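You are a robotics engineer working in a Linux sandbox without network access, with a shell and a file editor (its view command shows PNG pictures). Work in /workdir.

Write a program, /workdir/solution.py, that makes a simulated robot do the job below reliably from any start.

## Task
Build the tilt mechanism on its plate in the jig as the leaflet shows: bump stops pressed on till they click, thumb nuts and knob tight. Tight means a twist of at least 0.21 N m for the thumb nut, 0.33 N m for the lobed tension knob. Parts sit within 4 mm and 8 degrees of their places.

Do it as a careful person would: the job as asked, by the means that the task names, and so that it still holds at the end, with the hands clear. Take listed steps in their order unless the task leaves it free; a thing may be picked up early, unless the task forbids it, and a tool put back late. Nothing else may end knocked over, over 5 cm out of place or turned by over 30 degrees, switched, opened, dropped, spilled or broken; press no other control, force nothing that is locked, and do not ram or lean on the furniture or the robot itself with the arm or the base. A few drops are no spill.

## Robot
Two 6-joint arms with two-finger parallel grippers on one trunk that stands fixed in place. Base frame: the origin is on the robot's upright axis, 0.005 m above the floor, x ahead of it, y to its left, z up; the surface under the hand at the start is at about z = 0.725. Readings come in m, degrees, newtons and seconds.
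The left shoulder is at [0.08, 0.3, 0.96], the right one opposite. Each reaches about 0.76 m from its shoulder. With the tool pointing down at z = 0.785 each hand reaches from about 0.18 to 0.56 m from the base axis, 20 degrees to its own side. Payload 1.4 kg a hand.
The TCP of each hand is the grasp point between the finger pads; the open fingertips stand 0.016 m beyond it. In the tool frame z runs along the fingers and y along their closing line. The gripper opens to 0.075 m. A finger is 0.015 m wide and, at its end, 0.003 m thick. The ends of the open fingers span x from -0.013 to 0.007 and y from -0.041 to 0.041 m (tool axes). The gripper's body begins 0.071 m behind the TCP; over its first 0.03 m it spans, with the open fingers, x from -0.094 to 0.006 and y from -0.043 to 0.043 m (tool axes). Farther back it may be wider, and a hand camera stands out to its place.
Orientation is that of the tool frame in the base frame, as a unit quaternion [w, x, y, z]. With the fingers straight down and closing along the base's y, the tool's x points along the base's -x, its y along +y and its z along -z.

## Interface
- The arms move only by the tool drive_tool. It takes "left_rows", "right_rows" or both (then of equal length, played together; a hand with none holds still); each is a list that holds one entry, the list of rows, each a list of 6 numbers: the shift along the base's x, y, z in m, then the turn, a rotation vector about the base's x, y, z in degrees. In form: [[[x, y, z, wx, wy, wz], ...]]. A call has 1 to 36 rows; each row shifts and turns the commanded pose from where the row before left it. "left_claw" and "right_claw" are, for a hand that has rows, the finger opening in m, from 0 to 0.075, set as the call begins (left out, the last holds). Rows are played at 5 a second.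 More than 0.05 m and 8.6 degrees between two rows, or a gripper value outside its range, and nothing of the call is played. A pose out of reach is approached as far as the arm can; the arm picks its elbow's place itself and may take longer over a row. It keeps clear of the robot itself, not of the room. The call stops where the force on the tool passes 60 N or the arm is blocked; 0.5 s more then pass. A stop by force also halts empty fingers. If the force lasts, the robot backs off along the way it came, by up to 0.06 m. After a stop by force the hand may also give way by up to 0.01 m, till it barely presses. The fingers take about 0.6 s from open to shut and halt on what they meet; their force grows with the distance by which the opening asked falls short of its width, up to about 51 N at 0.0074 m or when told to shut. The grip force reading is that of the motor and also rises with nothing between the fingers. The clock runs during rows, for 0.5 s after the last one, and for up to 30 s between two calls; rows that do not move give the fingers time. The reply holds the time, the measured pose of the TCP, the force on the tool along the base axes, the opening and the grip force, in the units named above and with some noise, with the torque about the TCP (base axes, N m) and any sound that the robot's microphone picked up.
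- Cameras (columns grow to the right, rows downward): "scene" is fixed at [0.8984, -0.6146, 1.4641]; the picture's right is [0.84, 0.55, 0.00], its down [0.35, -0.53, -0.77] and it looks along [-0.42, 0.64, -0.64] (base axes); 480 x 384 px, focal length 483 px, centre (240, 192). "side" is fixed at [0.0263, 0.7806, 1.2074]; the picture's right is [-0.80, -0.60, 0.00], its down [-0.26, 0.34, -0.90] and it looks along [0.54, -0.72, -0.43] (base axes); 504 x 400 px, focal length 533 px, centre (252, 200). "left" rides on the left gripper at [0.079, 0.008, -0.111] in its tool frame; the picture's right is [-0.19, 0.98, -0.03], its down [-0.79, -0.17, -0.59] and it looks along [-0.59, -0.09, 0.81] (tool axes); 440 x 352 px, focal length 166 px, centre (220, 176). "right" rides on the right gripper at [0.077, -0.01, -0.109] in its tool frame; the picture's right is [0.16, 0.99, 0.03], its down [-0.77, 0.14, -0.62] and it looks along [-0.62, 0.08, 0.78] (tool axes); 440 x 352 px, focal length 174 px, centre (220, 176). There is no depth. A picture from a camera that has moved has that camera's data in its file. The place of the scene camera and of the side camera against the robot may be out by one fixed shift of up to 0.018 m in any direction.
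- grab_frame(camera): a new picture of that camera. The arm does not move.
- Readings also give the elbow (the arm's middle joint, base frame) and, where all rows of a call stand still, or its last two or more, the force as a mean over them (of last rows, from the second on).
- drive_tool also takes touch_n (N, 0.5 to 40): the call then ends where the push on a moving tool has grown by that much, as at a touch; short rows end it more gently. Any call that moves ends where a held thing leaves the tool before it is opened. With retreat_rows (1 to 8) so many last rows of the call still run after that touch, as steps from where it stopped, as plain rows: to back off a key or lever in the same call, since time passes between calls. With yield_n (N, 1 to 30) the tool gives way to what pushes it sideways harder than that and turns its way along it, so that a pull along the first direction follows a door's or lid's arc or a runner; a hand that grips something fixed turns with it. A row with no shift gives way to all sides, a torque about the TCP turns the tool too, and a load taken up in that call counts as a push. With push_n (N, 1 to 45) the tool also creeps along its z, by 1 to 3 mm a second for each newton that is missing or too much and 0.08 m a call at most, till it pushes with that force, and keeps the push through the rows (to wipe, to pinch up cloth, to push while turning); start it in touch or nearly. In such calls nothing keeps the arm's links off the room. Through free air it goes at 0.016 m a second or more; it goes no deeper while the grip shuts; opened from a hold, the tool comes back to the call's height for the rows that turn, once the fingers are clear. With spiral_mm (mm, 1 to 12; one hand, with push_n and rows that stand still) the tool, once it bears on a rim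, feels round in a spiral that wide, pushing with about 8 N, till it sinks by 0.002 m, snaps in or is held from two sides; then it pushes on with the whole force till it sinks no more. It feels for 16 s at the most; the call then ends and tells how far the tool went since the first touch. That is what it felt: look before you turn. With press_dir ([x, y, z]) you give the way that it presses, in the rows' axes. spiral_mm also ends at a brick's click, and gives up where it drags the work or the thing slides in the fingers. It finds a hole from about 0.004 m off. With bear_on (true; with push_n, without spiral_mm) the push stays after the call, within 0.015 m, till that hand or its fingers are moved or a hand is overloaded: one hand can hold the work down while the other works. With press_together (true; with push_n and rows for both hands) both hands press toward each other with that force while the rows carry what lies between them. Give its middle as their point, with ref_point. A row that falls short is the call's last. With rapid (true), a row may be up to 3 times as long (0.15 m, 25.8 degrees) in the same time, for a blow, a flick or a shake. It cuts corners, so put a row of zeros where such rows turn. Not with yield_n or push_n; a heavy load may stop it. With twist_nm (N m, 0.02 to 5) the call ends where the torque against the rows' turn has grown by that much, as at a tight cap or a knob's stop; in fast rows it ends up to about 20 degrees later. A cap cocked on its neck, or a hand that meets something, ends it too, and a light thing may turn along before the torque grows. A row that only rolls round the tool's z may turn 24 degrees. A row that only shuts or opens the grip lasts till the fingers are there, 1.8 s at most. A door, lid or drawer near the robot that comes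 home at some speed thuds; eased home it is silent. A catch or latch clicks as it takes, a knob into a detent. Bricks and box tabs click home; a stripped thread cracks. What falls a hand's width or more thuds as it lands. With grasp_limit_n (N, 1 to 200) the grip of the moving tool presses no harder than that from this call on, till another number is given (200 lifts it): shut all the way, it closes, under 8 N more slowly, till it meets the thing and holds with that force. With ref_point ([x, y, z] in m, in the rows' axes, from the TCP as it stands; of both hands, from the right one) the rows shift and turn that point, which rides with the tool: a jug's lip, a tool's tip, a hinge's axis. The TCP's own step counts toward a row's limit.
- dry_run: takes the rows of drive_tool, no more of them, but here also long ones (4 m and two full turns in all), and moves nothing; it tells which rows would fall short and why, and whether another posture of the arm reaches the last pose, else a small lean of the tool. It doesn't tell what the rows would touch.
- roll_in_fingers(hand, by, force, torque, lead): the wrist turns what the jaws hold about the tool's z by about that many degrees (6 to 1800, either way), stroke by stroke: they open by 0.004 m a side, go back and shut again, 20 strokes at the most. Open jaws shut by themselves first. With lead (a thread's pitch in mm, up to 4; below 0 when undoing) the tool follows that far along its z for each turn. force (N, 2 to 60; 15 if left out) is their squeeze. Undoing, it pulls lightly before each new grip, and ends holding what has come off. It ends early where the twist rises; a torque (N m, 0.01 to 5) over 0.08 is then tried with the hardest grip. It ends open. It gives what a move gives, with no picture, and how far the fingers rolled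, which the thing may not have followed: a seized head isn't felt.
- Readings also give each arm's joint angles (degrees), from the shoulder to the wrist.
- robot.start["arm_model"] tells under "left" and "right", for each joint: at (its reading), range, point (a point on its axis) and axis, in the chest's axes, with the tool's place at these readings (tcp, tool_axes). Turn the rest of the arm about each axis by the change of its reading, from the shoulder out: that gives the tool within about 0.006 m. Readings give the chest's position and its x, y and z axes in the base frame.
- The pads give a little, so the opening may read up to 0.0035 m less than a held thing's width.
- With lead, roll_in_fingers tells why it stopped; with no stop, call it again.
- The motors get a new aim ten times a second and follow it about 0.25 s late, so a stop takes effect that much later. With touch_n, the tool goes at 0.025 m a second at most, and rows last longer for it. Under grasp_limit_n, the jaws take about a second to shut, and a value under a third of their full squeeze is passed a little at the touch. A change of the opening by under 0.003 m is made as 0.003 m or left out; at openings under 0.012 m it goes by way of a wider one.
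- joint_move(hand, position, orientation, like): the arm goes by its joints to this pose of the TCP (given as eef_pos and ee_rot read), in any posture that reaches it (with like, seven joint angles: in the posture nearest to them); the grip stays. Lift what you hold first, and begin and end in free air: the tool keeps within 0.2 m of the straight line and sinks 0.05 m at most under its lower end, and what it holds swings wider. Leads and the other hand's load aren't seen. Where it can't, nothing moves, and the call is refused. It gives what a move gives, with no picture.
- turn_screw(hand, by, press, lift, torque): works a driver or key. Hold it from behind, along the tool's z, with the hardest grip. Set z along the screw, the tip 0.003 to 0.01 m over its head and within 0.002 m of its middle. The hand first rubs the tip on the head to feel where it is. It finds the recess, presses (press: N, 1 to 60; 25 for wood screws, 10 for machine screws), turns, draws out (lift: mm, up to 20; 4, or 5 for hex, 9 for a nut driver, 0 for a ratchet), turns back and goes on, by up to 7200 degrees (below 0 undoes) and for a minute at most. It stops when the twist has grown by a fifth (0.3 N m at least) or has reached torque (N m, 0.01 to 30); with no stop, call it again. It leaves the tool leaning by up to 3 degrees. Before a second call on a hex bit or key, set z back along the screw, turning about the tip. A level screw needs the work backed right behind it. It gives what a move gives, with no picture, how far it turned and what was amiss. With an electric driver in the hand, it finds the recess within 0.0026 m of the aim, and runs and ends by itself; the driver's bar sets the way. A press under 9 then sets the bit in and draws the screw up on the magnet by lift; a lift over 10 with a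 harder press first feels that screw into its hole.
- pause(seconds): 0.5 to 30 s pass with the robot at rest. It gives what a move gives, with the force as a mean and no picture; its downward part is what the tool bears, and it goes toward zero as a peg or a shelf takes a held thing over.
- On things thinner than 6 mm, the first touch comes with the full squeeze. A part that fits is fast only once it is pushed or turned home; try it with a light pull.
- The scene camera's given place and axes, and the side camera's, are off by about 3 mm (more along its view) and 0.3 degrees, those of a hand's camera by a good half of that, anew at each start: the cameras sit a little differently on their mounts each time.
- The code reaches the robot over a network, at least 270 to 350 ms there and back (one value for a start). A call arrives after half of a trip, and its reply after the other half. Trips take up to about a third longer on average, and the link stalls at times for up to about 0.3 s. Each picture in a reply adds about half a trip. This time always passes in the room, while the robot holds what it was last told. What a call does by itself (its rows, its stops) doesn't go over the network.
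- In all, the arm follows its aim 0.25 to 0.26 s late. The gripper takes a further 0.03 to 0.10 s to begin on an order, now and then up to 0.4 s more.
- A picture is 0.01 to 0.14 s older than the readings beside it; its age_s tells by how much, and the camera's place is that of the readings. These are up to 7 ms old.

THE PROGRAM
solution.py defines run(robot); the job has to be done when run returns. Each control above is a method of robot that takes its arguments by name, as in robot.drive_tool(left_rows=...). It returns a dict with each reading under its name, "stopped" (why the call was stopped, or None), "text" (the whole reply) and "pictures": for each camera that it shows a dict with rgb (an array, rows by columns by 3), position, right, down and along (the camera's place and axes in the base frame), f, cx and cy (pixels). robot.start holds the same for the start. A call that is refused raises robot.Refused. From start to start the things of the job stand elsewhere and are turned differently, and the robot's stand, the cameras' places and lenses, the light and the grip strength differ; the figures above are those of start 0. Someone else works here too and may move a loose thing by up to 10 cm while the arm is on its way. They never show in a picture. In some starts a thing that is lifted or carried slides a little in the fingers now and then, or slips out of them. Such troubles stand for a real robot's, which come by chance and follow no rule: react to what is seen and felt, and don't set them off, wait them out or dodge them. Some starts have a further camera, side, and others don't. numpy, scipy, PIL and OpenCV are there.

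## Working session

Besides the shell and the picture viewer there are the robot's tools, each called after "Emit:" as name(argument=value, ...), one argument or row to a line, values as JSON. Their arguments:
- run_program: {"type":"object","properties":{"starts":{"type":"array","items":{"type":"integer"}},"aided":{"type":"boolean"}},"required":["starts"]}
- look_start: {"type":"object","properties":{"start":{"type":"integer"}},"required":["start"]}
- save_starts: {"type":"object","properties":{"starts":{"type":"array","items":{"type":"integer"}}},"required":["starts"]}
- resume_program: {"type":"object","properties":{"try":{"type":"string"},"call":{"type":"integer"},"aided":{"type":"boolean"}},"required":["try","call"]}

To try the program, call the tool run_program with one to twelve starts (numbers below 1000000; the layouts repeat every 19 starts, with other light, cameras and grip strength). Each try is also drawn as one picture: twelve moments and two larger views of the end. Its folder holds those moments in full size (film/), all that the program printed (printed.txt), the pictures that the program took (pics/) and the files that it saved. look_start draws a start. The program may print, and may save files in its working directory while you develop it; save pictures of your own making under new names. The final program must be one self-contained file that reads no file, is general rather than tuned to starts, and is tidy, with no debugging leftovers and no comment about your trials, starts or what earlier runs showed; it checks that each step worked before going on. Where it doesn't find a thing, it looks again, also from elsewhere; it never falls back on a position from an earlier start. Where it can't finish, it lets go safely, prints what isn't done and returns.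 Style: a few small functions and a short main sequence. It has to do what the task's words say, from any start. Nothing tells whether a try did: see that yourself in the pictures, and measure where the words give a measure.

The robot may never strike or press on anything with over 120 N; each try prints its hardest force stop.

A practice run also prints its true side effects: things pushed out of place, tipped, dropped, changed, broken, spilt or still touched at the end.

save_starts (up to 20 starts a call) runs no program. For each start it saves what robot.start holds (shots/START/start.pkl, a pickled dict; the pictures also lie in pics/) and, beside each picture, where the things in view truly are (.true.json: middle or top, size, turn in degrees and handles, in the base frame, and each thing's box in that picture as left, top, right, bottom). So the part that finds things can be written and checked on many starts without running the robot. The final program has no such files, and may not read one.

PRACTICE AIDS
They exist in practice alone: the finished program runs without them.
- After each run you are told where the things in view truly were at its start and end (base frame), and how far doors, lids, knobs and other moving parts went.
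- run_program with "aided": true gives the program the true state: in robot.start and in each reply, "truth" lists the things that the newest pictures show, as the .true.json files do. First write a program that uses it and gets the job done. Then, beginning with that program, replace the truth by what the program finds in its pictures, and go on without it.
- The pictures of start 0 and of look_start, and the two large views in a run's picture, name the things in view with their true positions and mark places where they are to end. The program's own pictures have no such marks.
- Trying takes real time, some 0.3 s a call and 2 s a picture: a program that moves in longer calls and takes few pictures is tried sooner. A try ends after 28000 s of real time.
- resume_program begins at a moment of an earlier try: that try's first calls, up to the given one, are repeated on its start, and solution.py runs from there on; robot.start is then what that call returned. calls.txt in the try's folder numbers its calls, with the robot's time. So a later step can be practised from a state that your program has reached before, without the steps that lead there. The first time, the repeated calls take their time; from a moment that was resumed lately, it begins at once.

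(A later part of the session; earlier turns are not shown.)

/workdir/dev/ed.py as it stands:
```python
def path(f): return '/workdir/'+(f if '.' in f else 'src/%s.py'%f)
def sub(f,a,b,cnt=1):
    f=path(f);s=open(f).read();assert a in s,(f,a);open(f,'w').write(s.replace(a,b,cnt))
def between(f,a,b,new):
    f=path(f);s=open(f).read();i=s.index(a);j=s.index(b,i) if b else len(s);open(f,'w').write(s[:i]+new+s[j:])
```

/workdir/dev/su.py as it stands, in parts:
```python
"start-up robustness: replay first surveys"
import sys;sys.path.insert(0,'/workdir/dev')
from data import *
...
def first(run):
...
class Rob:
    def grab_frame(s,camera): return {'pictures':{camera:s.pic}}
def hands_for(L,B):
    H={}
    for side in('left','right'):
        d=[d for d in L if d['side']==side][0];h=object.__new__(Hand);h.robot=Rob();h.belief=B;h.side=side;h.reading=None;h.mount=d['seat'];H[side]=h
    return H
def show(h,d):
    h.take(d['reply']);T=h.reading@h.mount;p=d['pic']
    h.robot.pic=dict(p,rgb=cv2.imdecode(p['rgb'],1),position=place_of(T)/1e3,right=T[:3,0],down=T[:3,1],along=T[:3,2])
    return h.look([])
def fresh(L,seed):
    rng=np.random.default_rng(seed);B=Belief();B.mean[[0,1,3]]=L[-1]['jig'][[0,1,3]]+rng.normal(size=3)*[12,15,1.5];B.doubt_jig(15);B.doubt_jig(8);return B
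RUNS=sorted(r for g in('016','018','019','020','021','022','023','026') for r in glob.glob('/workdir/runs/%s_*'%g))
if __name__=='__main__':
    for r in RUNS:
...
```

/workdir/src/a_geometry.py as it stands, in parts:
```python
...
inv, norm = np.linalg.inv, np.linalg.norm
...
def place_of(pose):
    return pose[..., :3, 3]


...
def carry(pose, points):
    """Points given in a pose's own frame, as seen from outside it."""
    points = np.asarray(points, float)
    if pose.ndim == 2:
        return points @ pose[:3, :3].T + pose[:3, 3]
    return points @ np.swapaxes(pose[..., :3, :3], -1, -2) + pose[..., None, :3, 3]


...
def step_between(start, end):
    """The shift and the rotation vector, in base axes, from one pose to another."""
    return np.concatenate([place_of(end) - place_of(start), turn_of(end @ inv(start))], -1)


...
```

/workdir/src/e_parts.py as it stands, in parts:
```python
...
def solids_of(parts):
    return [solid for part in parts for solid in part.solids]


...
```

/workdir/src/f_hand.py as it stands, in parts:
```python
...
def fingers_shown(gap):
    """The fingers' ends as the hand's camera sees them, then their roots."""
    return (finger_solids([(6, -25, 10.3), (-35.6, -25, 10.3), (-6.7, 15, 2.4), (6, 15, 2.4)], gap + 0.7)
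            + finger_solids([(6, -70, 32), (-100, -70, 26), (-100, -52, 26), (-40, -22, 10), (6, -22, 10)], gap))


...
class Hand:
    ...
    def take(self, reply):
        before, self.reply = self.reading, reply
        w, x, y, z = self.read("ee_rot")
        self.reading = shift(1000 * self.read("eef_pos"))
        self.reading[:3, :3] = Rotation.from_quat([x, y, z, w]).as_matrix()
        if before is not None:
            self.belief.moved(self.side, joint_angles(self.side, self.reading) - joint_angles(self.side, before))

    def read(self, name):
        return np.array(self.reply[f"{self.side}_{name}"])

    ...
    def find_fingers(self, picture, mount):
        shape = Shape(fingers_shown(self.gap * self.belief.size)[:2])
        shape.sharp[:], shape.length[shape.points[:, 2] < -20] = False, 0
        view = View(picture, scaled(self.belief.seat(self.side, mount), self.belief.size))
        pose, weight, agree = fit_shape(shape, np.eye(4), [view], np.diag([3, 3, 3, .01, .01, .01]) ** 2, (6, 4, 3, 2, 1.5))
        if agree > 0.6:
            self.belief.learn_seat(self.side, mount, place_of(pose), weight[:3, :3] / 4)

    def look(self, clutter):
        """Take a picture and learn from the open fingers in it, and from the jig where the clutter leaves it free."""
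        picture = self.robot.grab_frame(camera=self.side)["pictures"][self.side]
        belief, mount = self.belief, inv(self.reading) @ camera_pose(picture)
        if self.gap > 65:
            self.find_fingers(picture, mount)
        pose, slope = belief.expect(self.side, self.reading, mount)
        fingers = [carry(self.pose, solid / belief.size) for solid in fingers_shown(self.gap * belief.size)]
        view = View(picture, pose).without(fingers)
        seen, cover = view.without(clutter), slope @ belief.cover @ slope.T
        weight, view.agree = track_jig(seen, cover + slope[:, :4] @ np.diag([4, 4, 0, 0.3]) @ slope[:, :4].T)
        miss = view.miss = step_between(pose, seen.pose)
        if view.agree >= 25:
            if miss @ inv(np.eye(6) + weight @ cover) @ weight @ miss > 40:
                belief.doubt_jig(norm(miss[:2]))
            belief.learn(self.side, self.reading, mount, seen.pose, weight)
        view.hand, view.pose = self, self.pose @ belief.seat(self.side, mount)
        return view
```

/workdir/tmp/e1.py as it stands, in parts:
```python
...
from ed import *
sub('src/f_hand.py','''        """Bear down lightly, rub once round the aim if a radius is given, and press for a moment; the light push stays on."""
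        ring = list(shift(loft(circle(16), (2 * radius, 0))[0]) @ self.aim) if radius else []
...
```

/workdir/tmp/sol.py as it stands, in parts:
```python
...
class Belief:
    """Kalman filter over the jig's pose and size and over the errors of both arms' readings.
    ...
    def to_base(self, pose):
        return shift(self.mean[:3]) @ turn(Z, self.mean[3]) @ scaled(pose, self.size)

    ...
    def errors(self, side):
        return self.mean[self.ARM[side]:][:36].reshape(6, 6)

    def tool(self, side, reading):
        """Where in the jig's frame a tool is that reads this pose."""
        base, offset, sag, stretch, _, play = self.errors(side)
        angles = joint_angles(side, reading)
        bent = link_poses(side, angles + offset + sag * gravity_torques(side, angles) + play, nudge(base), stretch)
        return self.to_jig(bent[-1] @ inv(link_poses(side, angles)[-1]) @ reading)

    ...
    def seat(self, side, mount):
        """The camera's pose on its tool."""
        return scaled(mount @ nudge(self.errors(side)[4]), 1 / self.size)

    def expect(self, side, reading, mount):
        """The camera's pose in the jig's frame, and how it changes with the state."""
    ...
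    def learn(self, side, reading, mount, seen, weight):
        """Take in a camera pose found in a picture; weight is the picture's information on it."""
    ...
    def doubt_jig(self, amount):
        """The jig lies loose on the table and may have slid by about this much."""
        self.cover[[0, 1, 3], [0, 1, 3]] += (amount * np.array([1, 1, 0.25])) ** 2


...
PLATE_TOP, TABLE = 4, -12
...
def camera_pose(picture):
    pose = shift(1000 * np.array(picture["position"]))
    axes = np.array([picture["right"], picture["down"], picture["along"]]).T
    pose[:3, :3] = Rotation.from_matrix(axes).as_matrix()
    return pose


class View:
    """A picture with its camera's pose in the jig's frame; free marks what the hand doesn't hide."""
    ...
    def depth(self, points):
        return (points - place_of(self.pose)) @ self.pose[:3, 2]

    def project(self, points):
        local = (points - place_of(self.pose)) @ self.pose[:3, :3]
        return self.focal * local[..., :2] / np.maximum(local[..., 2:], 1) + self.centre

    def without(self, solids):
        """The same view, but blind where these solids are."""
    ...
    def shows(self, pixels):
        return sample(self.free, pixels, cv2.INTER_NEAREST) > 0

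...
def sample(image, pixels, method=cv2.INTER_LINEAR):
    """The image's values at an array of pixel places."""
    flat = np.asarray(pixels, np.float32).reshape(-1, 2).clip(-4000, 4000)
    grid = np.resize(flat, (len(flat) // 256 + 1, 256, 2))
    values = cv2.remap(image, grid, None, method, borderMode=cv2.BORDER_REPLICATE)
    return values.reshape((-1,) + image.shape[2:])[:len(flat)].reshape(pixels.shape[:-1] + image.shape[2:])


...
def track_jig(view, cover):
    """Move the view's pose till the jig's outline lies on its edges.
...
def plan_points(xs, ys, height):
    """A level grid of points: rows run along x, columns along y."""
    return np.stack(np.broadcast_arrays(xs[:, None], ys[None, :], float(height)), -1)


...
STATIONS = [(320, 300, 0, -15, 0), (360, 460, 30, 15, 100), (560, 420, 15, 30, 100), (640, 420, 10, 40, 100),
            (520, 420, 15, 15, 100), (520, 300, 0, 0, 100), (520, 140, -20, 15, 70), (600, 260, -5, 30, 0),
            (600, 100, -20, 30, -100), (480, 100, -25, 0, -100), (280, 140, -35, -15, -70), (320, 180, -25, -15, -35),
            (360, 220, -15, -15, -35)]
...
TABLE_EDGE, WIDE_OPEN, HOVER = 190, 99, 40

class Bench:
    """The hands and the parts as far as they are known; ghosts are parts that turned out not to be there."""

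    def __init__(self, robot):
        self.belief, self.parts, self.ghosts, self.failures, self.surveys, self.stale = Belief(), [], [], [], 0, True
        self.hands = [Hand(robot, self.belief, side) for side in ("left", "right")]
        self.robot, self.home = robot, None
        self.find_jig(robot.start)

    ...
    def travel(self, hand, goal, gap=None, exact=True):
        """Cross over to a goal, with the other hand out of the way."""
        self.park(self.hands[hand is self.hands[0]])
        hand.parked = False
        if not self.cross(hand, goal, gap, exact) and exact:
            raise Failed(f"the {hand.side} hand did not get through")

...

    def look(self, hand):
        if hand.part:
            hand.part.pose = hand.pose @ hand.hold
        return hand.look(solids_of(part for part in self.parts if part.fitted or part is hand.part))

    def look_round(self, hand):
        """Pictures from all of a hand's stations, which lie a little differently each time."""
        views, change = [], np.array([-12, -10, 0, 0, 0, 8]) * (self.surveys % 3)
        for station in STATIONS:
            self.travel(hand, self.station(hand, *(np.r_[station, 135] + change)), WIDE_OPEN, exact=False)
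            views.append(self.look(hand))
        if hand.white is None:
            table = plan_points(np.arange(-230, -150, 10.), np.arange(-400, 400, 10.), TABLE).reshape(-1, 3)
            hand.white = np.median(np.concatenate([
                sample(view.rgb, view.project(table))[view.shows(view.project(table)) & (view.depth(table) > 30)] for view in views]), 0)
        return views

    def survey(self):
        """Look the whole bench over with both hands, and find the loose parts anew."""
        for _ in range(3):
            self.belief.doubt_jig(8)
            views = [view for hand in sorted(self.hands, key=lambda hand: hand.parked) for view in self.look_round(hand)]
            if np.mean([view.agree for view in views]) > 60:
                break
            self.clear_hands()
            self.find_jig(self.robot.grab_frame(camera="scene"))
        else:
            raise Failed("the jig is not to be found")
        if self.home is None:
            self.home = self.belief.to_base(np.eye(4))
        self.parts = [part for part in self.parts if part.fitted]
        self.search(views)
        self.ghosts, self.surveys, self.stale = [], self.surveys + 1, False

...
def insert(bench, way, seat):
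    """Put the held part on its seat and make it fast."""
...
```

View /workdir/tmp/a.png

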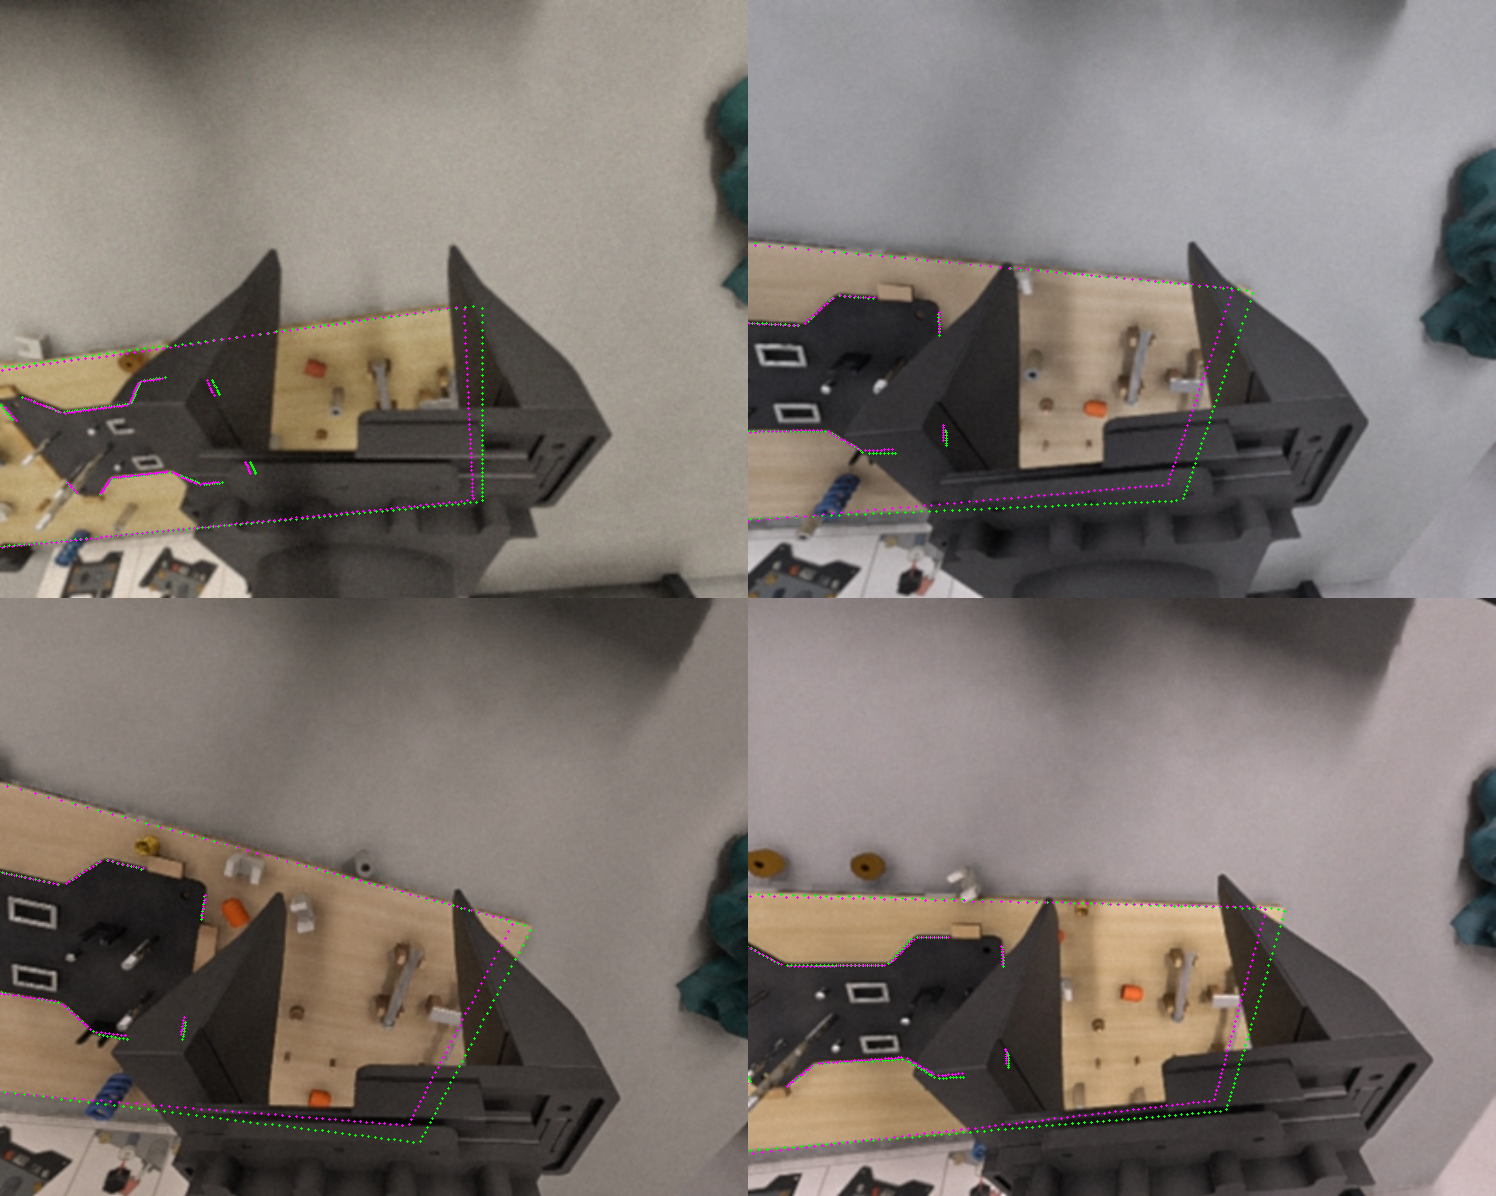

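```bash
cd /workdir && cp -r src old/src_024 && cat dev/ed.py && python3 - <<'E'
import sys;sys.path.insert(0,'dev')
from ed import *
s=open('src/f_hand.py').read()
i=s.index('    def look(self, clutter):')
s=s[:i]+'''    def look(self, clutter, vague=0):
        return self.study(self.robot.grab_frame(camera=self.side)["pictures"][self.side], clutter, vague)

    def look_back(self, view, clutter, vague):
        """Study an earlier view once more."""
        now = self.reply
        self.take(view.reply)
        view = self.study(view.picture, clutter, vague)
        self.take(now)
        return view

    def study(self, picture, clutter, vague):
        """Learn from the open fingers in a picture, and from the jig where the clutter leaves it free.

        The camera's pose that is found is trusted no further than to about vague mm.
        """
        belief, mount = self.belief, inv(self.reading) @ camera_pose(picture)
        if self.gap > 65 and not vague:
            self.find_fingers(picture, mount)
        pose, slope = belief.expect(self.side, self.reading, mount)
        fingers = [carry(self.pose, solid / belief.size) for solid in fingers_shown(self.gap * belief.size)]
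        view = View(picture, pose).without(fingers)
        seen, cover = view.without(clutter), slope @ belief.cover @ slope.T
        weight, view.agree = track_jig(seen, cover + slope[:, :4] @ np.diag([4, 4, 0, 0.3]) @ slope[:, :4].T)
        weight = weight @ inv(np.eye(6) + np.diag(vague * np.repeat([1, 0.2], 3)) ** 2 @ weight)
        miss = view.miss = step_between(pose, seen.pose)
        if view.agree >= 25:
            if miss @ inv(np.eye(6) + weight @ cover) @ weight @ miss > 40:
                belief.doubt_jig(norm(miss[:2]))
            belief.learn(self.side, self.reading, mount, seen.pose, weight)
        view.hand, view.reply, view.picture, view.pose = self, self.reply, picture, self.pose @ belief.seat(self.side, mount)
        return view
'''
open('src/f_hand.py','w').write(s)
E
sed -i 's/^def show(h,d):/def show(h,d,vague=0):/; s/return h.look(\[\])/return h.look([],vague)/' dev/su.py
cat > tmp/su4.py <<'E'
import sys;sys.path.insert(0,'/workdir/dev')
from su import *
ORD={'f':list(range(26)),'r':list(range(12,-1,-1))+list(range(25,12,-1))}
VAG=eval(sys.argv[1]);SEL=sys.argv[2:] 
def one(r):
    L,J=first(r);out=[]
    for name,seed in (('r',0),('f',1),('f',2)):
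        B=fresh(L,seed+sum(map(ord,r))*10);H=hands_for(L,B);V=V0=[show(H[L[i]['side']],L[i],VAG[0]) for i in ORD[name]]
        for g in VAG[1:]: V=[v.hand.look_back(v,[],g) for v in V]
        D=Belief.ARM_DOUBT[:5].ravel();chi=[np.sum((B.errors(s)[:5].ravel()[D>0]/D[D>0])**2) for s in('left','right')]
        P=np.array([B.tool(d['side'],(H[d['side']].take(d['reply']),H[d['side']].reading)[1]) for d in L])
        out.append((name,chi,max(norm(v.miss[:3]) for v in V),sum(v.agree for v in V),P,max(norm(place_of(a.pose)-place_of(b.pose)) for a,b in zip(V0[3:],V[3:]))))
    best=max(out,key=lambda o:o[3]);live=sum(d['agree'] for d in L)
    return r[14:].replace('_start',':')+' '+' | '.join('%d/%d m%.0f a%d d%.1f o%.0f'%(*c,m,a-live,norm(place_of(P)-place_of(best[4]),axis=1).max(),o) for n,c,m,a,P,o in out)
if __name__=='__main__':
    for s in Pool(2).imap(one,[r for r in RUNS if not SEL or r.split('start')[1] in SEL]): print(s,flush=True)
E
time python3 tmp/su4.py "(8,2,0)" 105 20 23 50 70 73
```

```text
def path(f): return '/workdir/'+(f if '.' in f else 'src/%s.py'%f)
def sub(f,a,b,cnt=1):
    f=path(f);s=open(f).read();assert a in s,(f,a);open(f,'w').write(s.replace(a,b,cnt))
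def between(f,a,b,new):
    f=path(f);s=open(f).read();i=s.index(a);j=s.index(b,i) if b else len(s);open(f,'w').write(s[:i]+new+s[j:])
016:23 6/6 m3 a37 d0.7 o7 | 6/5 m2 a46 d0.4 o3 | 6/6 m2 a47 d0.0 o4
018:70 9/8 m2 a11 d0.0 o4 | 9/7 m2 a-14 d0.7 o8 | 87/21 m11 a-309 d20.3 o34
019:20 9/8 m2 a-20 d1.1 o11 | 9/7 m2 a-19 d0.0 o3 | 9/7 m2 a-42 d0.2 o4
019:23 8/5 m2 a-2 d0.5 o8 | 7/5 m2 a7 d0.0 o4 | 7/5 m2 a6 d0.2 o5
020:23 8/6 m3 a6 d0.3 o7 | 8/6 m2 a14 d0.1 o5 | 7/6 m2 a33 d0.0 o4
020:50 7/13 m3 a-28 d0.8 o6 | 8/14 m3 a-20 d0.1 o4 | 8/14 m3 a-5 d0.0 o5
021:23 7/5 m3 a-4 d0.4 o7 | 6/5 m2 a-1 d0.0 o4 | 7/5 m2 a-5 d0.5 o4
021:50 8/13 m2 a-25 d0.8 o7 | 9/14 m2 a-24 d0.1 o5 | 9/13 m2 a-6 d0.0 o5
023:73 7/4 m3 a-17 d0.6 o2 | 6/4 m4 a-11 d0.0 o12 | 6/4 m3 a-13 d0.3 o10
026:105 7/11 m3 a93 d0.8 o5 | 7/11 m3 a89 d0.1 o4 | 7/11 m3 a97 d0.0 o5
026:20 6/7 m2 a-28 d1.2 o10 | 7/7 m2 a-18 d0.2 o5 | 6/7 m2 a6 d0.0 o6
real	1m20.035s
user	2m28.060s
sys	0m0.406s
```

```bash
cd /workdir && cat > tmp/su5.py <<'E'
import sys;sys.path.insert(0,'/workdir/dev')
from su import *
r='/workdir/runs/018_start70';L,J=first(r)
for VAG in ((8,2,0),(16,4,0),(20,8,2,0)):
    B=fresh(L,2+sum(map(ord,r))*10);print(VAG,B.mean[:5]-L[-1]['jig']);H=hands_for(L,B);V=[show(H[d['side']],d,VAG[0]) for d in L]
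    for g in VAG[1:]+(None,):
        print(' '.join('%d:%.0f'%(v.agree,norm(v.miss[:3])) for v in V),(B.mean[:5]-L[-1]['jig']).round(1))
        if g is not None: V=[v.hand.look_back(v,[],g) for v in V]
E
python3 tmp/su5.py
```

```text
(8, 2, 0) [ 24.69 -16.97  -2.07   0.47  -0.02]
89:85 44:29 34:14 32:11 36:15 76:48 206:40 66:9 56:18 60:20 58:20 82:3 54:6 111:52 135:23 154:13 149:11 142:5 155:12 192:19 141:11 125:25 173:21 99:18 108:10 95:6 [-12.1  -6.9  -2.8   1.7  -0.1]
95:5 46:18 32:10 32:9 30:7 84:11 120:11 63:7 57:5 58:11 59:10 86:2 58:1 114:7 133:11 154:5 151:4 146:3 143:6 190:8 144:4 128:6 176:5 95:4 109:1 91:1 [-11.4 -11.7  -3.4   0.1  -0. ]
75:8 35:11 29:10 28:6 23:5 70:7 118:10 61:2 52:5 61:2 46:10 91:5 56:3 115:6 128:7 158:3 156:1 142:3 159:4 187:3 149:2 135:5 178:3 106:2 114:1 104:1 [ -2.5 -22.1  -1.5  -1.3  -0. ]
(16, 4, 0) [ 24.69 -16.97  -2.07   0.47  -0.02]
89:85 40:24 36:14 32:14 34:13 116:47 194:42 66:12 56:20 94:29 52:29 105:24 59:13 122:52 132:26 154:4 148:5 140:3 158:9 200:16 144:11 128:24 174:23 105:21 109:13 100:9 [-8.5 -3.6 -0.8  1.6 -0. ]
127:12 34:13 32:8 27:8 30:9 107:14 200:10 67:2 66:3 89:8 58:8 109:3 49:2 119:6 134:9 154:4 153:3 144:3 156:4 194:5 147:2 128:7 168:5 94:4 115:1 94:1 [-4.  -4.  -2.1  0.3 -0. ]
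133:10 35:5 36:2 27:1 27:3 112:3 204:3 73:3 64:3 87:1 59:5 104:2 71:3 117:1 133:3 151:1 150:1 143:2 157:2 196:2 149:1 129:3 176:2 109:1 120:1 107:1 [ 0.9 -8.4 -2.7 -0.6 -0. ]
(20, 8, 2, 0) [ 24.69 -16.97  -2.07   0.47  -0.02]
89:85 51:43 31:19 35:4 37:15 111:43 193:39 76:29 64:22 93:24 69:34 109:24 73:23 114:44 135:25 153:4 149:2 143:4 157:7 196:13 144:10 129:20 173:19 98:18 105:11 101:8 [-5.4 -1.5 -0.5  1.1 -0. ]
140:22 41:10 35:7 25:5 25:9 117:9 192:7 82:6 72:4 95:5 71:8 109:5 74:6 115:5 132:7 156:2 150:2 143:3 158:3 194:4 147:3 126:7 174:7 97:6 115:2 99:2 [-2.5 -0.3 -0.7  0.4 -0. ]
145:6 35:4 34:4 25:1 24:3 118:3 191:3 83:2 66:3 92:2 67:3 108:2 73:2 116:1 133:4 153:2 151:1 145:2 155:2 195:1 153:1 129:2 173:2 98:1 114:1 105:1 [-1.8 -2.5 -0.6 -0.1 -0. ]
141:2 36:3 29:1 25:0 25:2 120:1 192:1 82:2 70:2 96:1 66:2 108:2 75:1 117:1 131:2 151:1 152:1 139:2 153:2 196:1 149:1 129:1 176:1 104:1 119:1 100:1 [ 1.2 -4.3 -0.3 -0.3 -0. ]
```

```bash
cd /workdir && python3 - <<'E'
import sys;sys.path.insert(0,'dev')
from ed import *
sub('i_bench','''    def look(self, hand):
        if hand.part:
            hand.part.pose = hand.pose @ hand.hold
        return hand.look(solids_of(part for part in self.parts if part.fitted or part is hand.part))
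''','''    def clutter(self, hand):
        return solids_of(part for part in self.parts if part.fitted or part is hand.part)

    def look(self, hand, vague=0):
        if hand.part:
            hand.part.pose = hand.pose @ hand.hold
        return hand.look(self.clutter(hand), vague)
''')
between('i_bench','    def look_round(self, hand):','            if np.mean([view.agree','''    def look_round(self):
        """Pictures from all the stations, which lie a little differently each time.

        They are studied over and over with growing trust, so that no single one leads the belief astray.
        """
        views, change = [], np.array([-12, -10, 0, 0, 0, 8]) * (self.surveys % 3)
        for hand, station in product(sorted(self.hands, key=lambda hand: hand.parked), STATIONS):
            self.travel(hand, self.station(hand, *(np.r_[station, 135] + change)), WIDE_OPEN, exact=False)
            views.append(self.look(hand, 16))
        for vague in (6, 2, 0):
            views = [view.hand.look_back(view, self.clutter(view.hand), vague) for view in views]
        return views

    def survey(self):
        """Look the whole bench over with both hands, and find the loose parts anew."""
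        for _ in range(3):
            self.belief.doubt_jig(8)
            views = self.look_round()
''')
sub('i_bench','''            self.home = self.belief.to_base(np.eye(4))
''','''            self.home = self.belief.to_base(np.eye(4))
            for hand in self.hands:
                hand.white = table_colour([view for view in views if view.hand is hand])
''')
sub('i_bench','''class Bench:''','''def table_colour(views):
    """How the bare table in front of the jig looks in these views."""
    points = plan_points(np.arange(-230, -150, 10.), np.arange(-400, 400, 10.), TABLE).reshape(-1, 3)
    pixels = [view.project(points[view.depth(points) > 30]) for view in views]
    return np.median(np.concatenate([sample(view.rgb, at)[view.shows(at)] for view, at in zip(views, pixels) if len(at)]), 0)


class Bench:''')
sub('tmp/su4.py','[r for r in RUNS if not SEL or r.split(\'start\')[1] in SEL]','[r for r in {r.split("start")[1]:r for r in RUNS}.values() if not SEL or r.split(\'start\')[1] in SEL]')
E
(python3 tmp/su4.py "(16,6,2,0)" > tmp/su4.out 2>&1 &) ; cat src/h_find.py
```

```text
from g_plan import *
# ---------------------------------------------------------------- finding parts in the pictures

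CELL, TILE = 3, 24
PALE, LONG = (BUSH, SLEEVE, DISC, PIN), (LEVER, COVER)
EASIEST_FIRST = [LEVER, PIN, COVER, KNOB, DISC, TENSION_SPRING, STOP, NUT, SMALL_SPRING, BUSH, SLEEVE]
# The heights of some ends, and whether they have a bore.
ENDS = {SLEEVE: {0: True, 30: True}, KNOB: {0: True}, STOP: {21: False}}
RESTING, LEANING = np.diag([3, 3, 0.7, 2, 2, 10]) ** 2, np.diag([3, 3, 3, 10, 10, 10]) ** 2


def grain(view):
    """For each pixel the direction of the edge there as a doubled angle, faint ones fading out, and whether it is free."""
    if not hasattr(view, "grain"):
        smooth = cv2.GaussianBlur(view.rgb, (0, 0), 0.7)
        slope = (cv2.Sobel(smooth, -1, 1, 0) + 1j * cv2.Sobel(smooth, -1, 0, 1)) / 8
        energy = np.sum(np.abs(slope) ** 2, -1)
        doubled = np.sum(slope ** 2, -1) / (energy + 12 + 4 * np.median(energy)) * view.free
        view.grain = np.dstack([127 * doubled.real, 127 * doubled.imag, view.free]).astype(np.int8)
    return view.grain


def edge_scores(shape, poses, shifts, views):
    """How well a shape's edges run along the pictures' edges, from -1 to 1, for each pose with each shift.

    Edges in the shape's main direction count less, as any straight line would match those.
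    """
    total, weight = np.zeros((2, len(poses), len(shifts)))
    for view in views:
        owner, points, normals, length = shape.edges(poses, view)
        local = np.float32((points - place_of(view.pose)) @ view.pose[:3, :3]).T[:, :, None] + np.float32(shifts @ view.pose[:3, :3]).T[:, None]
        pixels = np.float32(view.focal) * local[:2] / np.maximum(local[2], 1) + np.float32(view.centre + 0.5)[:, None, None]
        image = grain(view)
        found = image[pixels[1].clip(0, len(image) - 1).astype(int), pixels[0].clip(0, image.shape[1] - 1).astype(int)]
        shares = np.float32((owner == np.arange(len(poses))[:, None]) * np.minimum(length, 8))
        doubled = (normals @ [1, 1j]) ** 2
        bias = (shares @ doubled / (shares.sum(1) + 1))[owner]
        bias /= np.maximum(np.abs(bias) / 0.3, 1)
        doubled = np.complex64((doubled - bias) / (1 - np.abs(bias) ** 2) / 127)[:, None]
        total += shares @ (found[..., 0] * doubled.real + found[..., 1] * doubled.imag)
        weight += shares @ found[..., 2]
    return total / (weight + 25)


def bore_scores(kind, poses, shifts, views):
    """For each pose with each shift: up to 1 for dark spots at its bores, down to -1 for one on a closed end that faces up."""
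    total, weight = np.zeros((2, len(poses), len(shifts)))
    for view, (height, bored) in product(views, ENDS.get(kind, {}).items()):
        rings = carry(poses, loft(circle(6), (3.5, height), (13.5, height)).reshape(-1, 3))[:, None] + shifts[:, None]
        facing = np.sum(unit(place_of(view.pose) - rings[:, :, 0]) * poses[:, None, :3, 2], -1) * np.sign(height - 1)
        pixels = view.project(rings)
        light = np.log(sample(view.rgb, pixels).max(-1) + 4)
        share = np.maximum(facing - 0.2, 0) * view.shows(pixels).all(-1)
        spot = np.clip((np.median(light[..., 6:], -1) - light[..., :6].min(-1) - 0.25) / 0.5, 0, 1)
        total += share * spot * (1 if bored else -poses[:, None, 2, 2].clip(0))
        weight += share
    return total / (weight + 0.05)


def match(kind, poses, shifts, views):
    return edge_scores(kind.shape, poses, shifts, views) + 0.3 * bore_scores(kind, poses, shifts, views)


def best_matches(kind, poses, shifts, views):
    """The best few of these poses and the best that points the other way, each with its best shift and its score."""
    scores = match(kind, poses, shifts, views)
    order = np.argsort(-scores.max(1))
    reverse = order[poses[order, :3, 2] @ poses[order[0], :3, 2] < -0.5]
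    return [(scores[i].max(), shift(shifts[scores[i].argmax()]) @ poses[i]) for i in dict.fromkeys([*order[:3], *reverse[:1]])]


def colours_at(view, pixels):
    red, green, blue = np.log(sample(cv2.blur(view.rgb, (3, 3)), pixels).clip(3) / view.hand.white).T
    return np.float32(np.c_[red - green, green - blue, np.log(np.exp([red, green, blue]).mean(0))])


def within(colour, colours):
    return np.all((colours > colour[0]) & (colours < colour[1]), 1)


def score_of(kind, pose, views):
    """How well the views show a part at this pose; the wrong colour halves the score."""
    inside = carry(pose, 0.25 * kind.middle + 0.75 * kind.shape.points)
    share = sum(within(kind.colour, colours_at(view, view.project(inside))).mean() / len(views) for view in views)
    return match(kind, pose[None], np.zeros((1, 3)), views)[0, 0] * min(0.5 + 1.7 * share, 1)


def settle(kind, pose, views, doubt=RESTING):
    """A guess of a part's pose fitted to the views, with its score."""
    pose = fit_shape(kind.shape, pose, views, doubt, (4, 3, 2, 1.5))[0]
    return score_of(kind, pose, views), pose


def propped(kind, pose, views):
    """The same for a long part that may lie askew on other things: it is rolled and swung about either end, ever more finely."""
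    length, width, up = np.eye(3)[np.argsort(-kind.size)]
    steps = np.linspace(-1, 1, 9)
    swings = np.r_[[a * width + b * up for a, b in product(steps, steps)], 4 * np.outer(steps, length)]
    for angle, end in product((8, 4, 2), (0.4, -0.4)):
        pivot = shift(kind.middle + end * kind.size * length)
        pose = best_matches(kind, pose @ pivot @ turn(angle * swings) @ inv(pivot), angle / 3 * np.r_[[0 * Z], np.eye(3), -np.eye(3)], views)[0][1]
    return settle(kind, pose, views, LEANING)


def locate(part, view, reach=9):
    """A part's score and pose in a new view, near where it was thought to be; farther if the view shows little of the jig."""
    kind, poses, views, reach = part.kind, part.pose[None], [view], reach + 8 * (view.agree < 80)
    if kind not in (COVER, *HOMES):
        poses = np.r_[poses, part.rests]
    steps = np.linspace(-reach, reach, reach + 1)
    guesses = best_matches(kind, poses, plan_points(steps, steps, 0).reshape(-1, 3), views)
    found = [settle(kind, pose, views) for _, pose in [(part.score, part.pose)] + guesses]
    found = [(score, kind.nearest_twin(pose, part.pose)) for score, pose in found]
    return max(found, key=lambda guess: guess[0] + bonus(guess[1], part.pose))


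def bonus(pose, before=None):
    """Parts mostly stand upright, and mostly stay on the face that they lay on."""
    tilt = tilt_of(pose)
    return 0.06 * (tilt < 10) + 0.12 * (before is not None and abs(tilt - tilt_of(before)) < 15 and not 25 < tilt < 65)


def best_views(views, point, ground, count=4):
    """The nearest views in which nothing that is known stands before this point."""
    good = []
    for view in views:
        sight = place_of(view.pose) - point
        ray = point + unit(sight) * np.arange(24, 140, 2.)[:, None]
        if view.depth(point) > 60 and view.shows(view.project(point)) and np.all(ray[:, 2] > ground.height(ray)):
            good.append((norm(sight), view))
    return [view for _, view in sorted(good, key=lambda pair: pair[0])[:count]]


class Search:
    """A search for parts among those cells of a grid on the floor that are marked as open."""

    def __init__(self, views, cells, open_cells):
        self.views, self.cells, self.open, self.seen = views, cells, open_cells, []
        self.found, self.untried = defaultdict(list), defaultdict(open_cells.copy)
        points = self.cells + 6 * Z
        for view in views:
            shown = np.nonzero(open_cells & view.shows(view.project(points)) & (view.depth(points) > 40))
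            pixels = view.project(points[shown])
            edges = grain(view)[..., :2] / np.float32(127)
            cornered = cv2.blur(norm(edges, axis=-1), (15, 15)) - norm(cv2.blur(edges, (15, 15)), axis=-1)
            weights = (200 / norm(points[shown] - place_of(view.pose), axis=-1)) ** 4
            self.seen.append((shown, colours_at(view, pixels), sample(cornered, pixels) > 0.12, np.float32(weights)))

    def likely(self, kind):
        """How much of what the pictures show round each cell looks like this kind, or at least like some small thing."""
        votes, total = np.zeros((2,) + self.cells.shape[:2])
        for shown, colours, cornered, weights in self.seen:
            alike = within(CRIMSON if kind is LEVER else kind.colour, colours) * (cornered if kind in PALE else 1)
            votes[shown] += weights * np.maximum(alike, 0.22 * cornered)
            total[shown] += weights
        window = (int(kind.size.min() / CELL / 2) | 1,) * 2
        likely = cv2.blur(votes / (total + 0.1) * self.open, (31, 31) if kind is COVER else window) * self.open
        return likely * np.where(self.cells[..., 2] < 0, 0.5, 1) if kind is COVER else likely

    def guesses(self, kind, ground, least):
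        """For each patch of likely cells that has not been tried yet the best few ways to lie there, each with its score."""
        likely = self.likely(kind) * (ground.height(self.cells, 2) < self.cells[..., 2] + (16 if kind is COVER else 2))
        least *= {COVER: 1.6 * likely.max(), SMALL_SPRING: 0.5}.get(kind, 1)
        for _ in range(200):
            index = np.unravel_index((likely * self.untried[kind]).argmax(), likely.shape)
            if likely[index] < max(least, 0.15):
                break
            peak = self.cells[index]
            patch = (norm((self.cells - peak)[..., :2], axis=-1) < TILE / 2 + 1) & self.untried[kind]
            shifts, self.untried[kind][patch] = self.cells[patch & (likely > 0.3 * likely[index])] - peak, False
            yield best_matches(kind, shift(peak) @ kind.rests, shifts, best_views(self.views, peak + 10 * Z, ground))

    def find(self, kind, count, parts, least):
        """Guesses at the so many parts of a kind that are missing, where they are at least this likely; the best first."""
        ground, found = Ground(solids_of(parts)), self.found[kind]
        if kind in HOMES:
            score, pose = settle(kind, HOMES[kind], best_views(self.views, carry(HOMES[kind], kind.middle), ground))
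            found.append((2 * score, pose))
        if not any(kind in HOMES and part.sure for part in apart(kind, found, parts)):
            for patch in sorted(self.guesses(kind, ground, least), key=lambda patch: -patch[0][0])[:2 * count + 4]:
                views = best_views(self.views, carry(patch[0][1], kind.middle), ground)
                found += [settle(kind, pose, views) for _, pose in patch]
            doubtful = [part for part in apart(kind, found, parts)[:2] if kind in LONG and part.score < 0.6]
            found += [propped(kind, part.pose, best_views(self.views, part.middle, ground)) for part in doubtful]
        return apart(kind, found, parts)


def apart(kind, found, parts):
    """The fair ones of these scored poses as parts, the best first, without those that overlap the jig or another part."""
    kept = []
    for score, pose in sorted(found, key=lambda guess: -guess[0] - bonus(guess[1])):
        part = Part(kind, pose, score)
        sunk = kind not in HOMES and part.middle[2] < BARE.height(part.middle, -1) + 2
        if score > kind.sure_score / 2 and not sunk and not any(part.overlaps(other) for other in parts + kept):
            kept.append(part)
    return kept
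```

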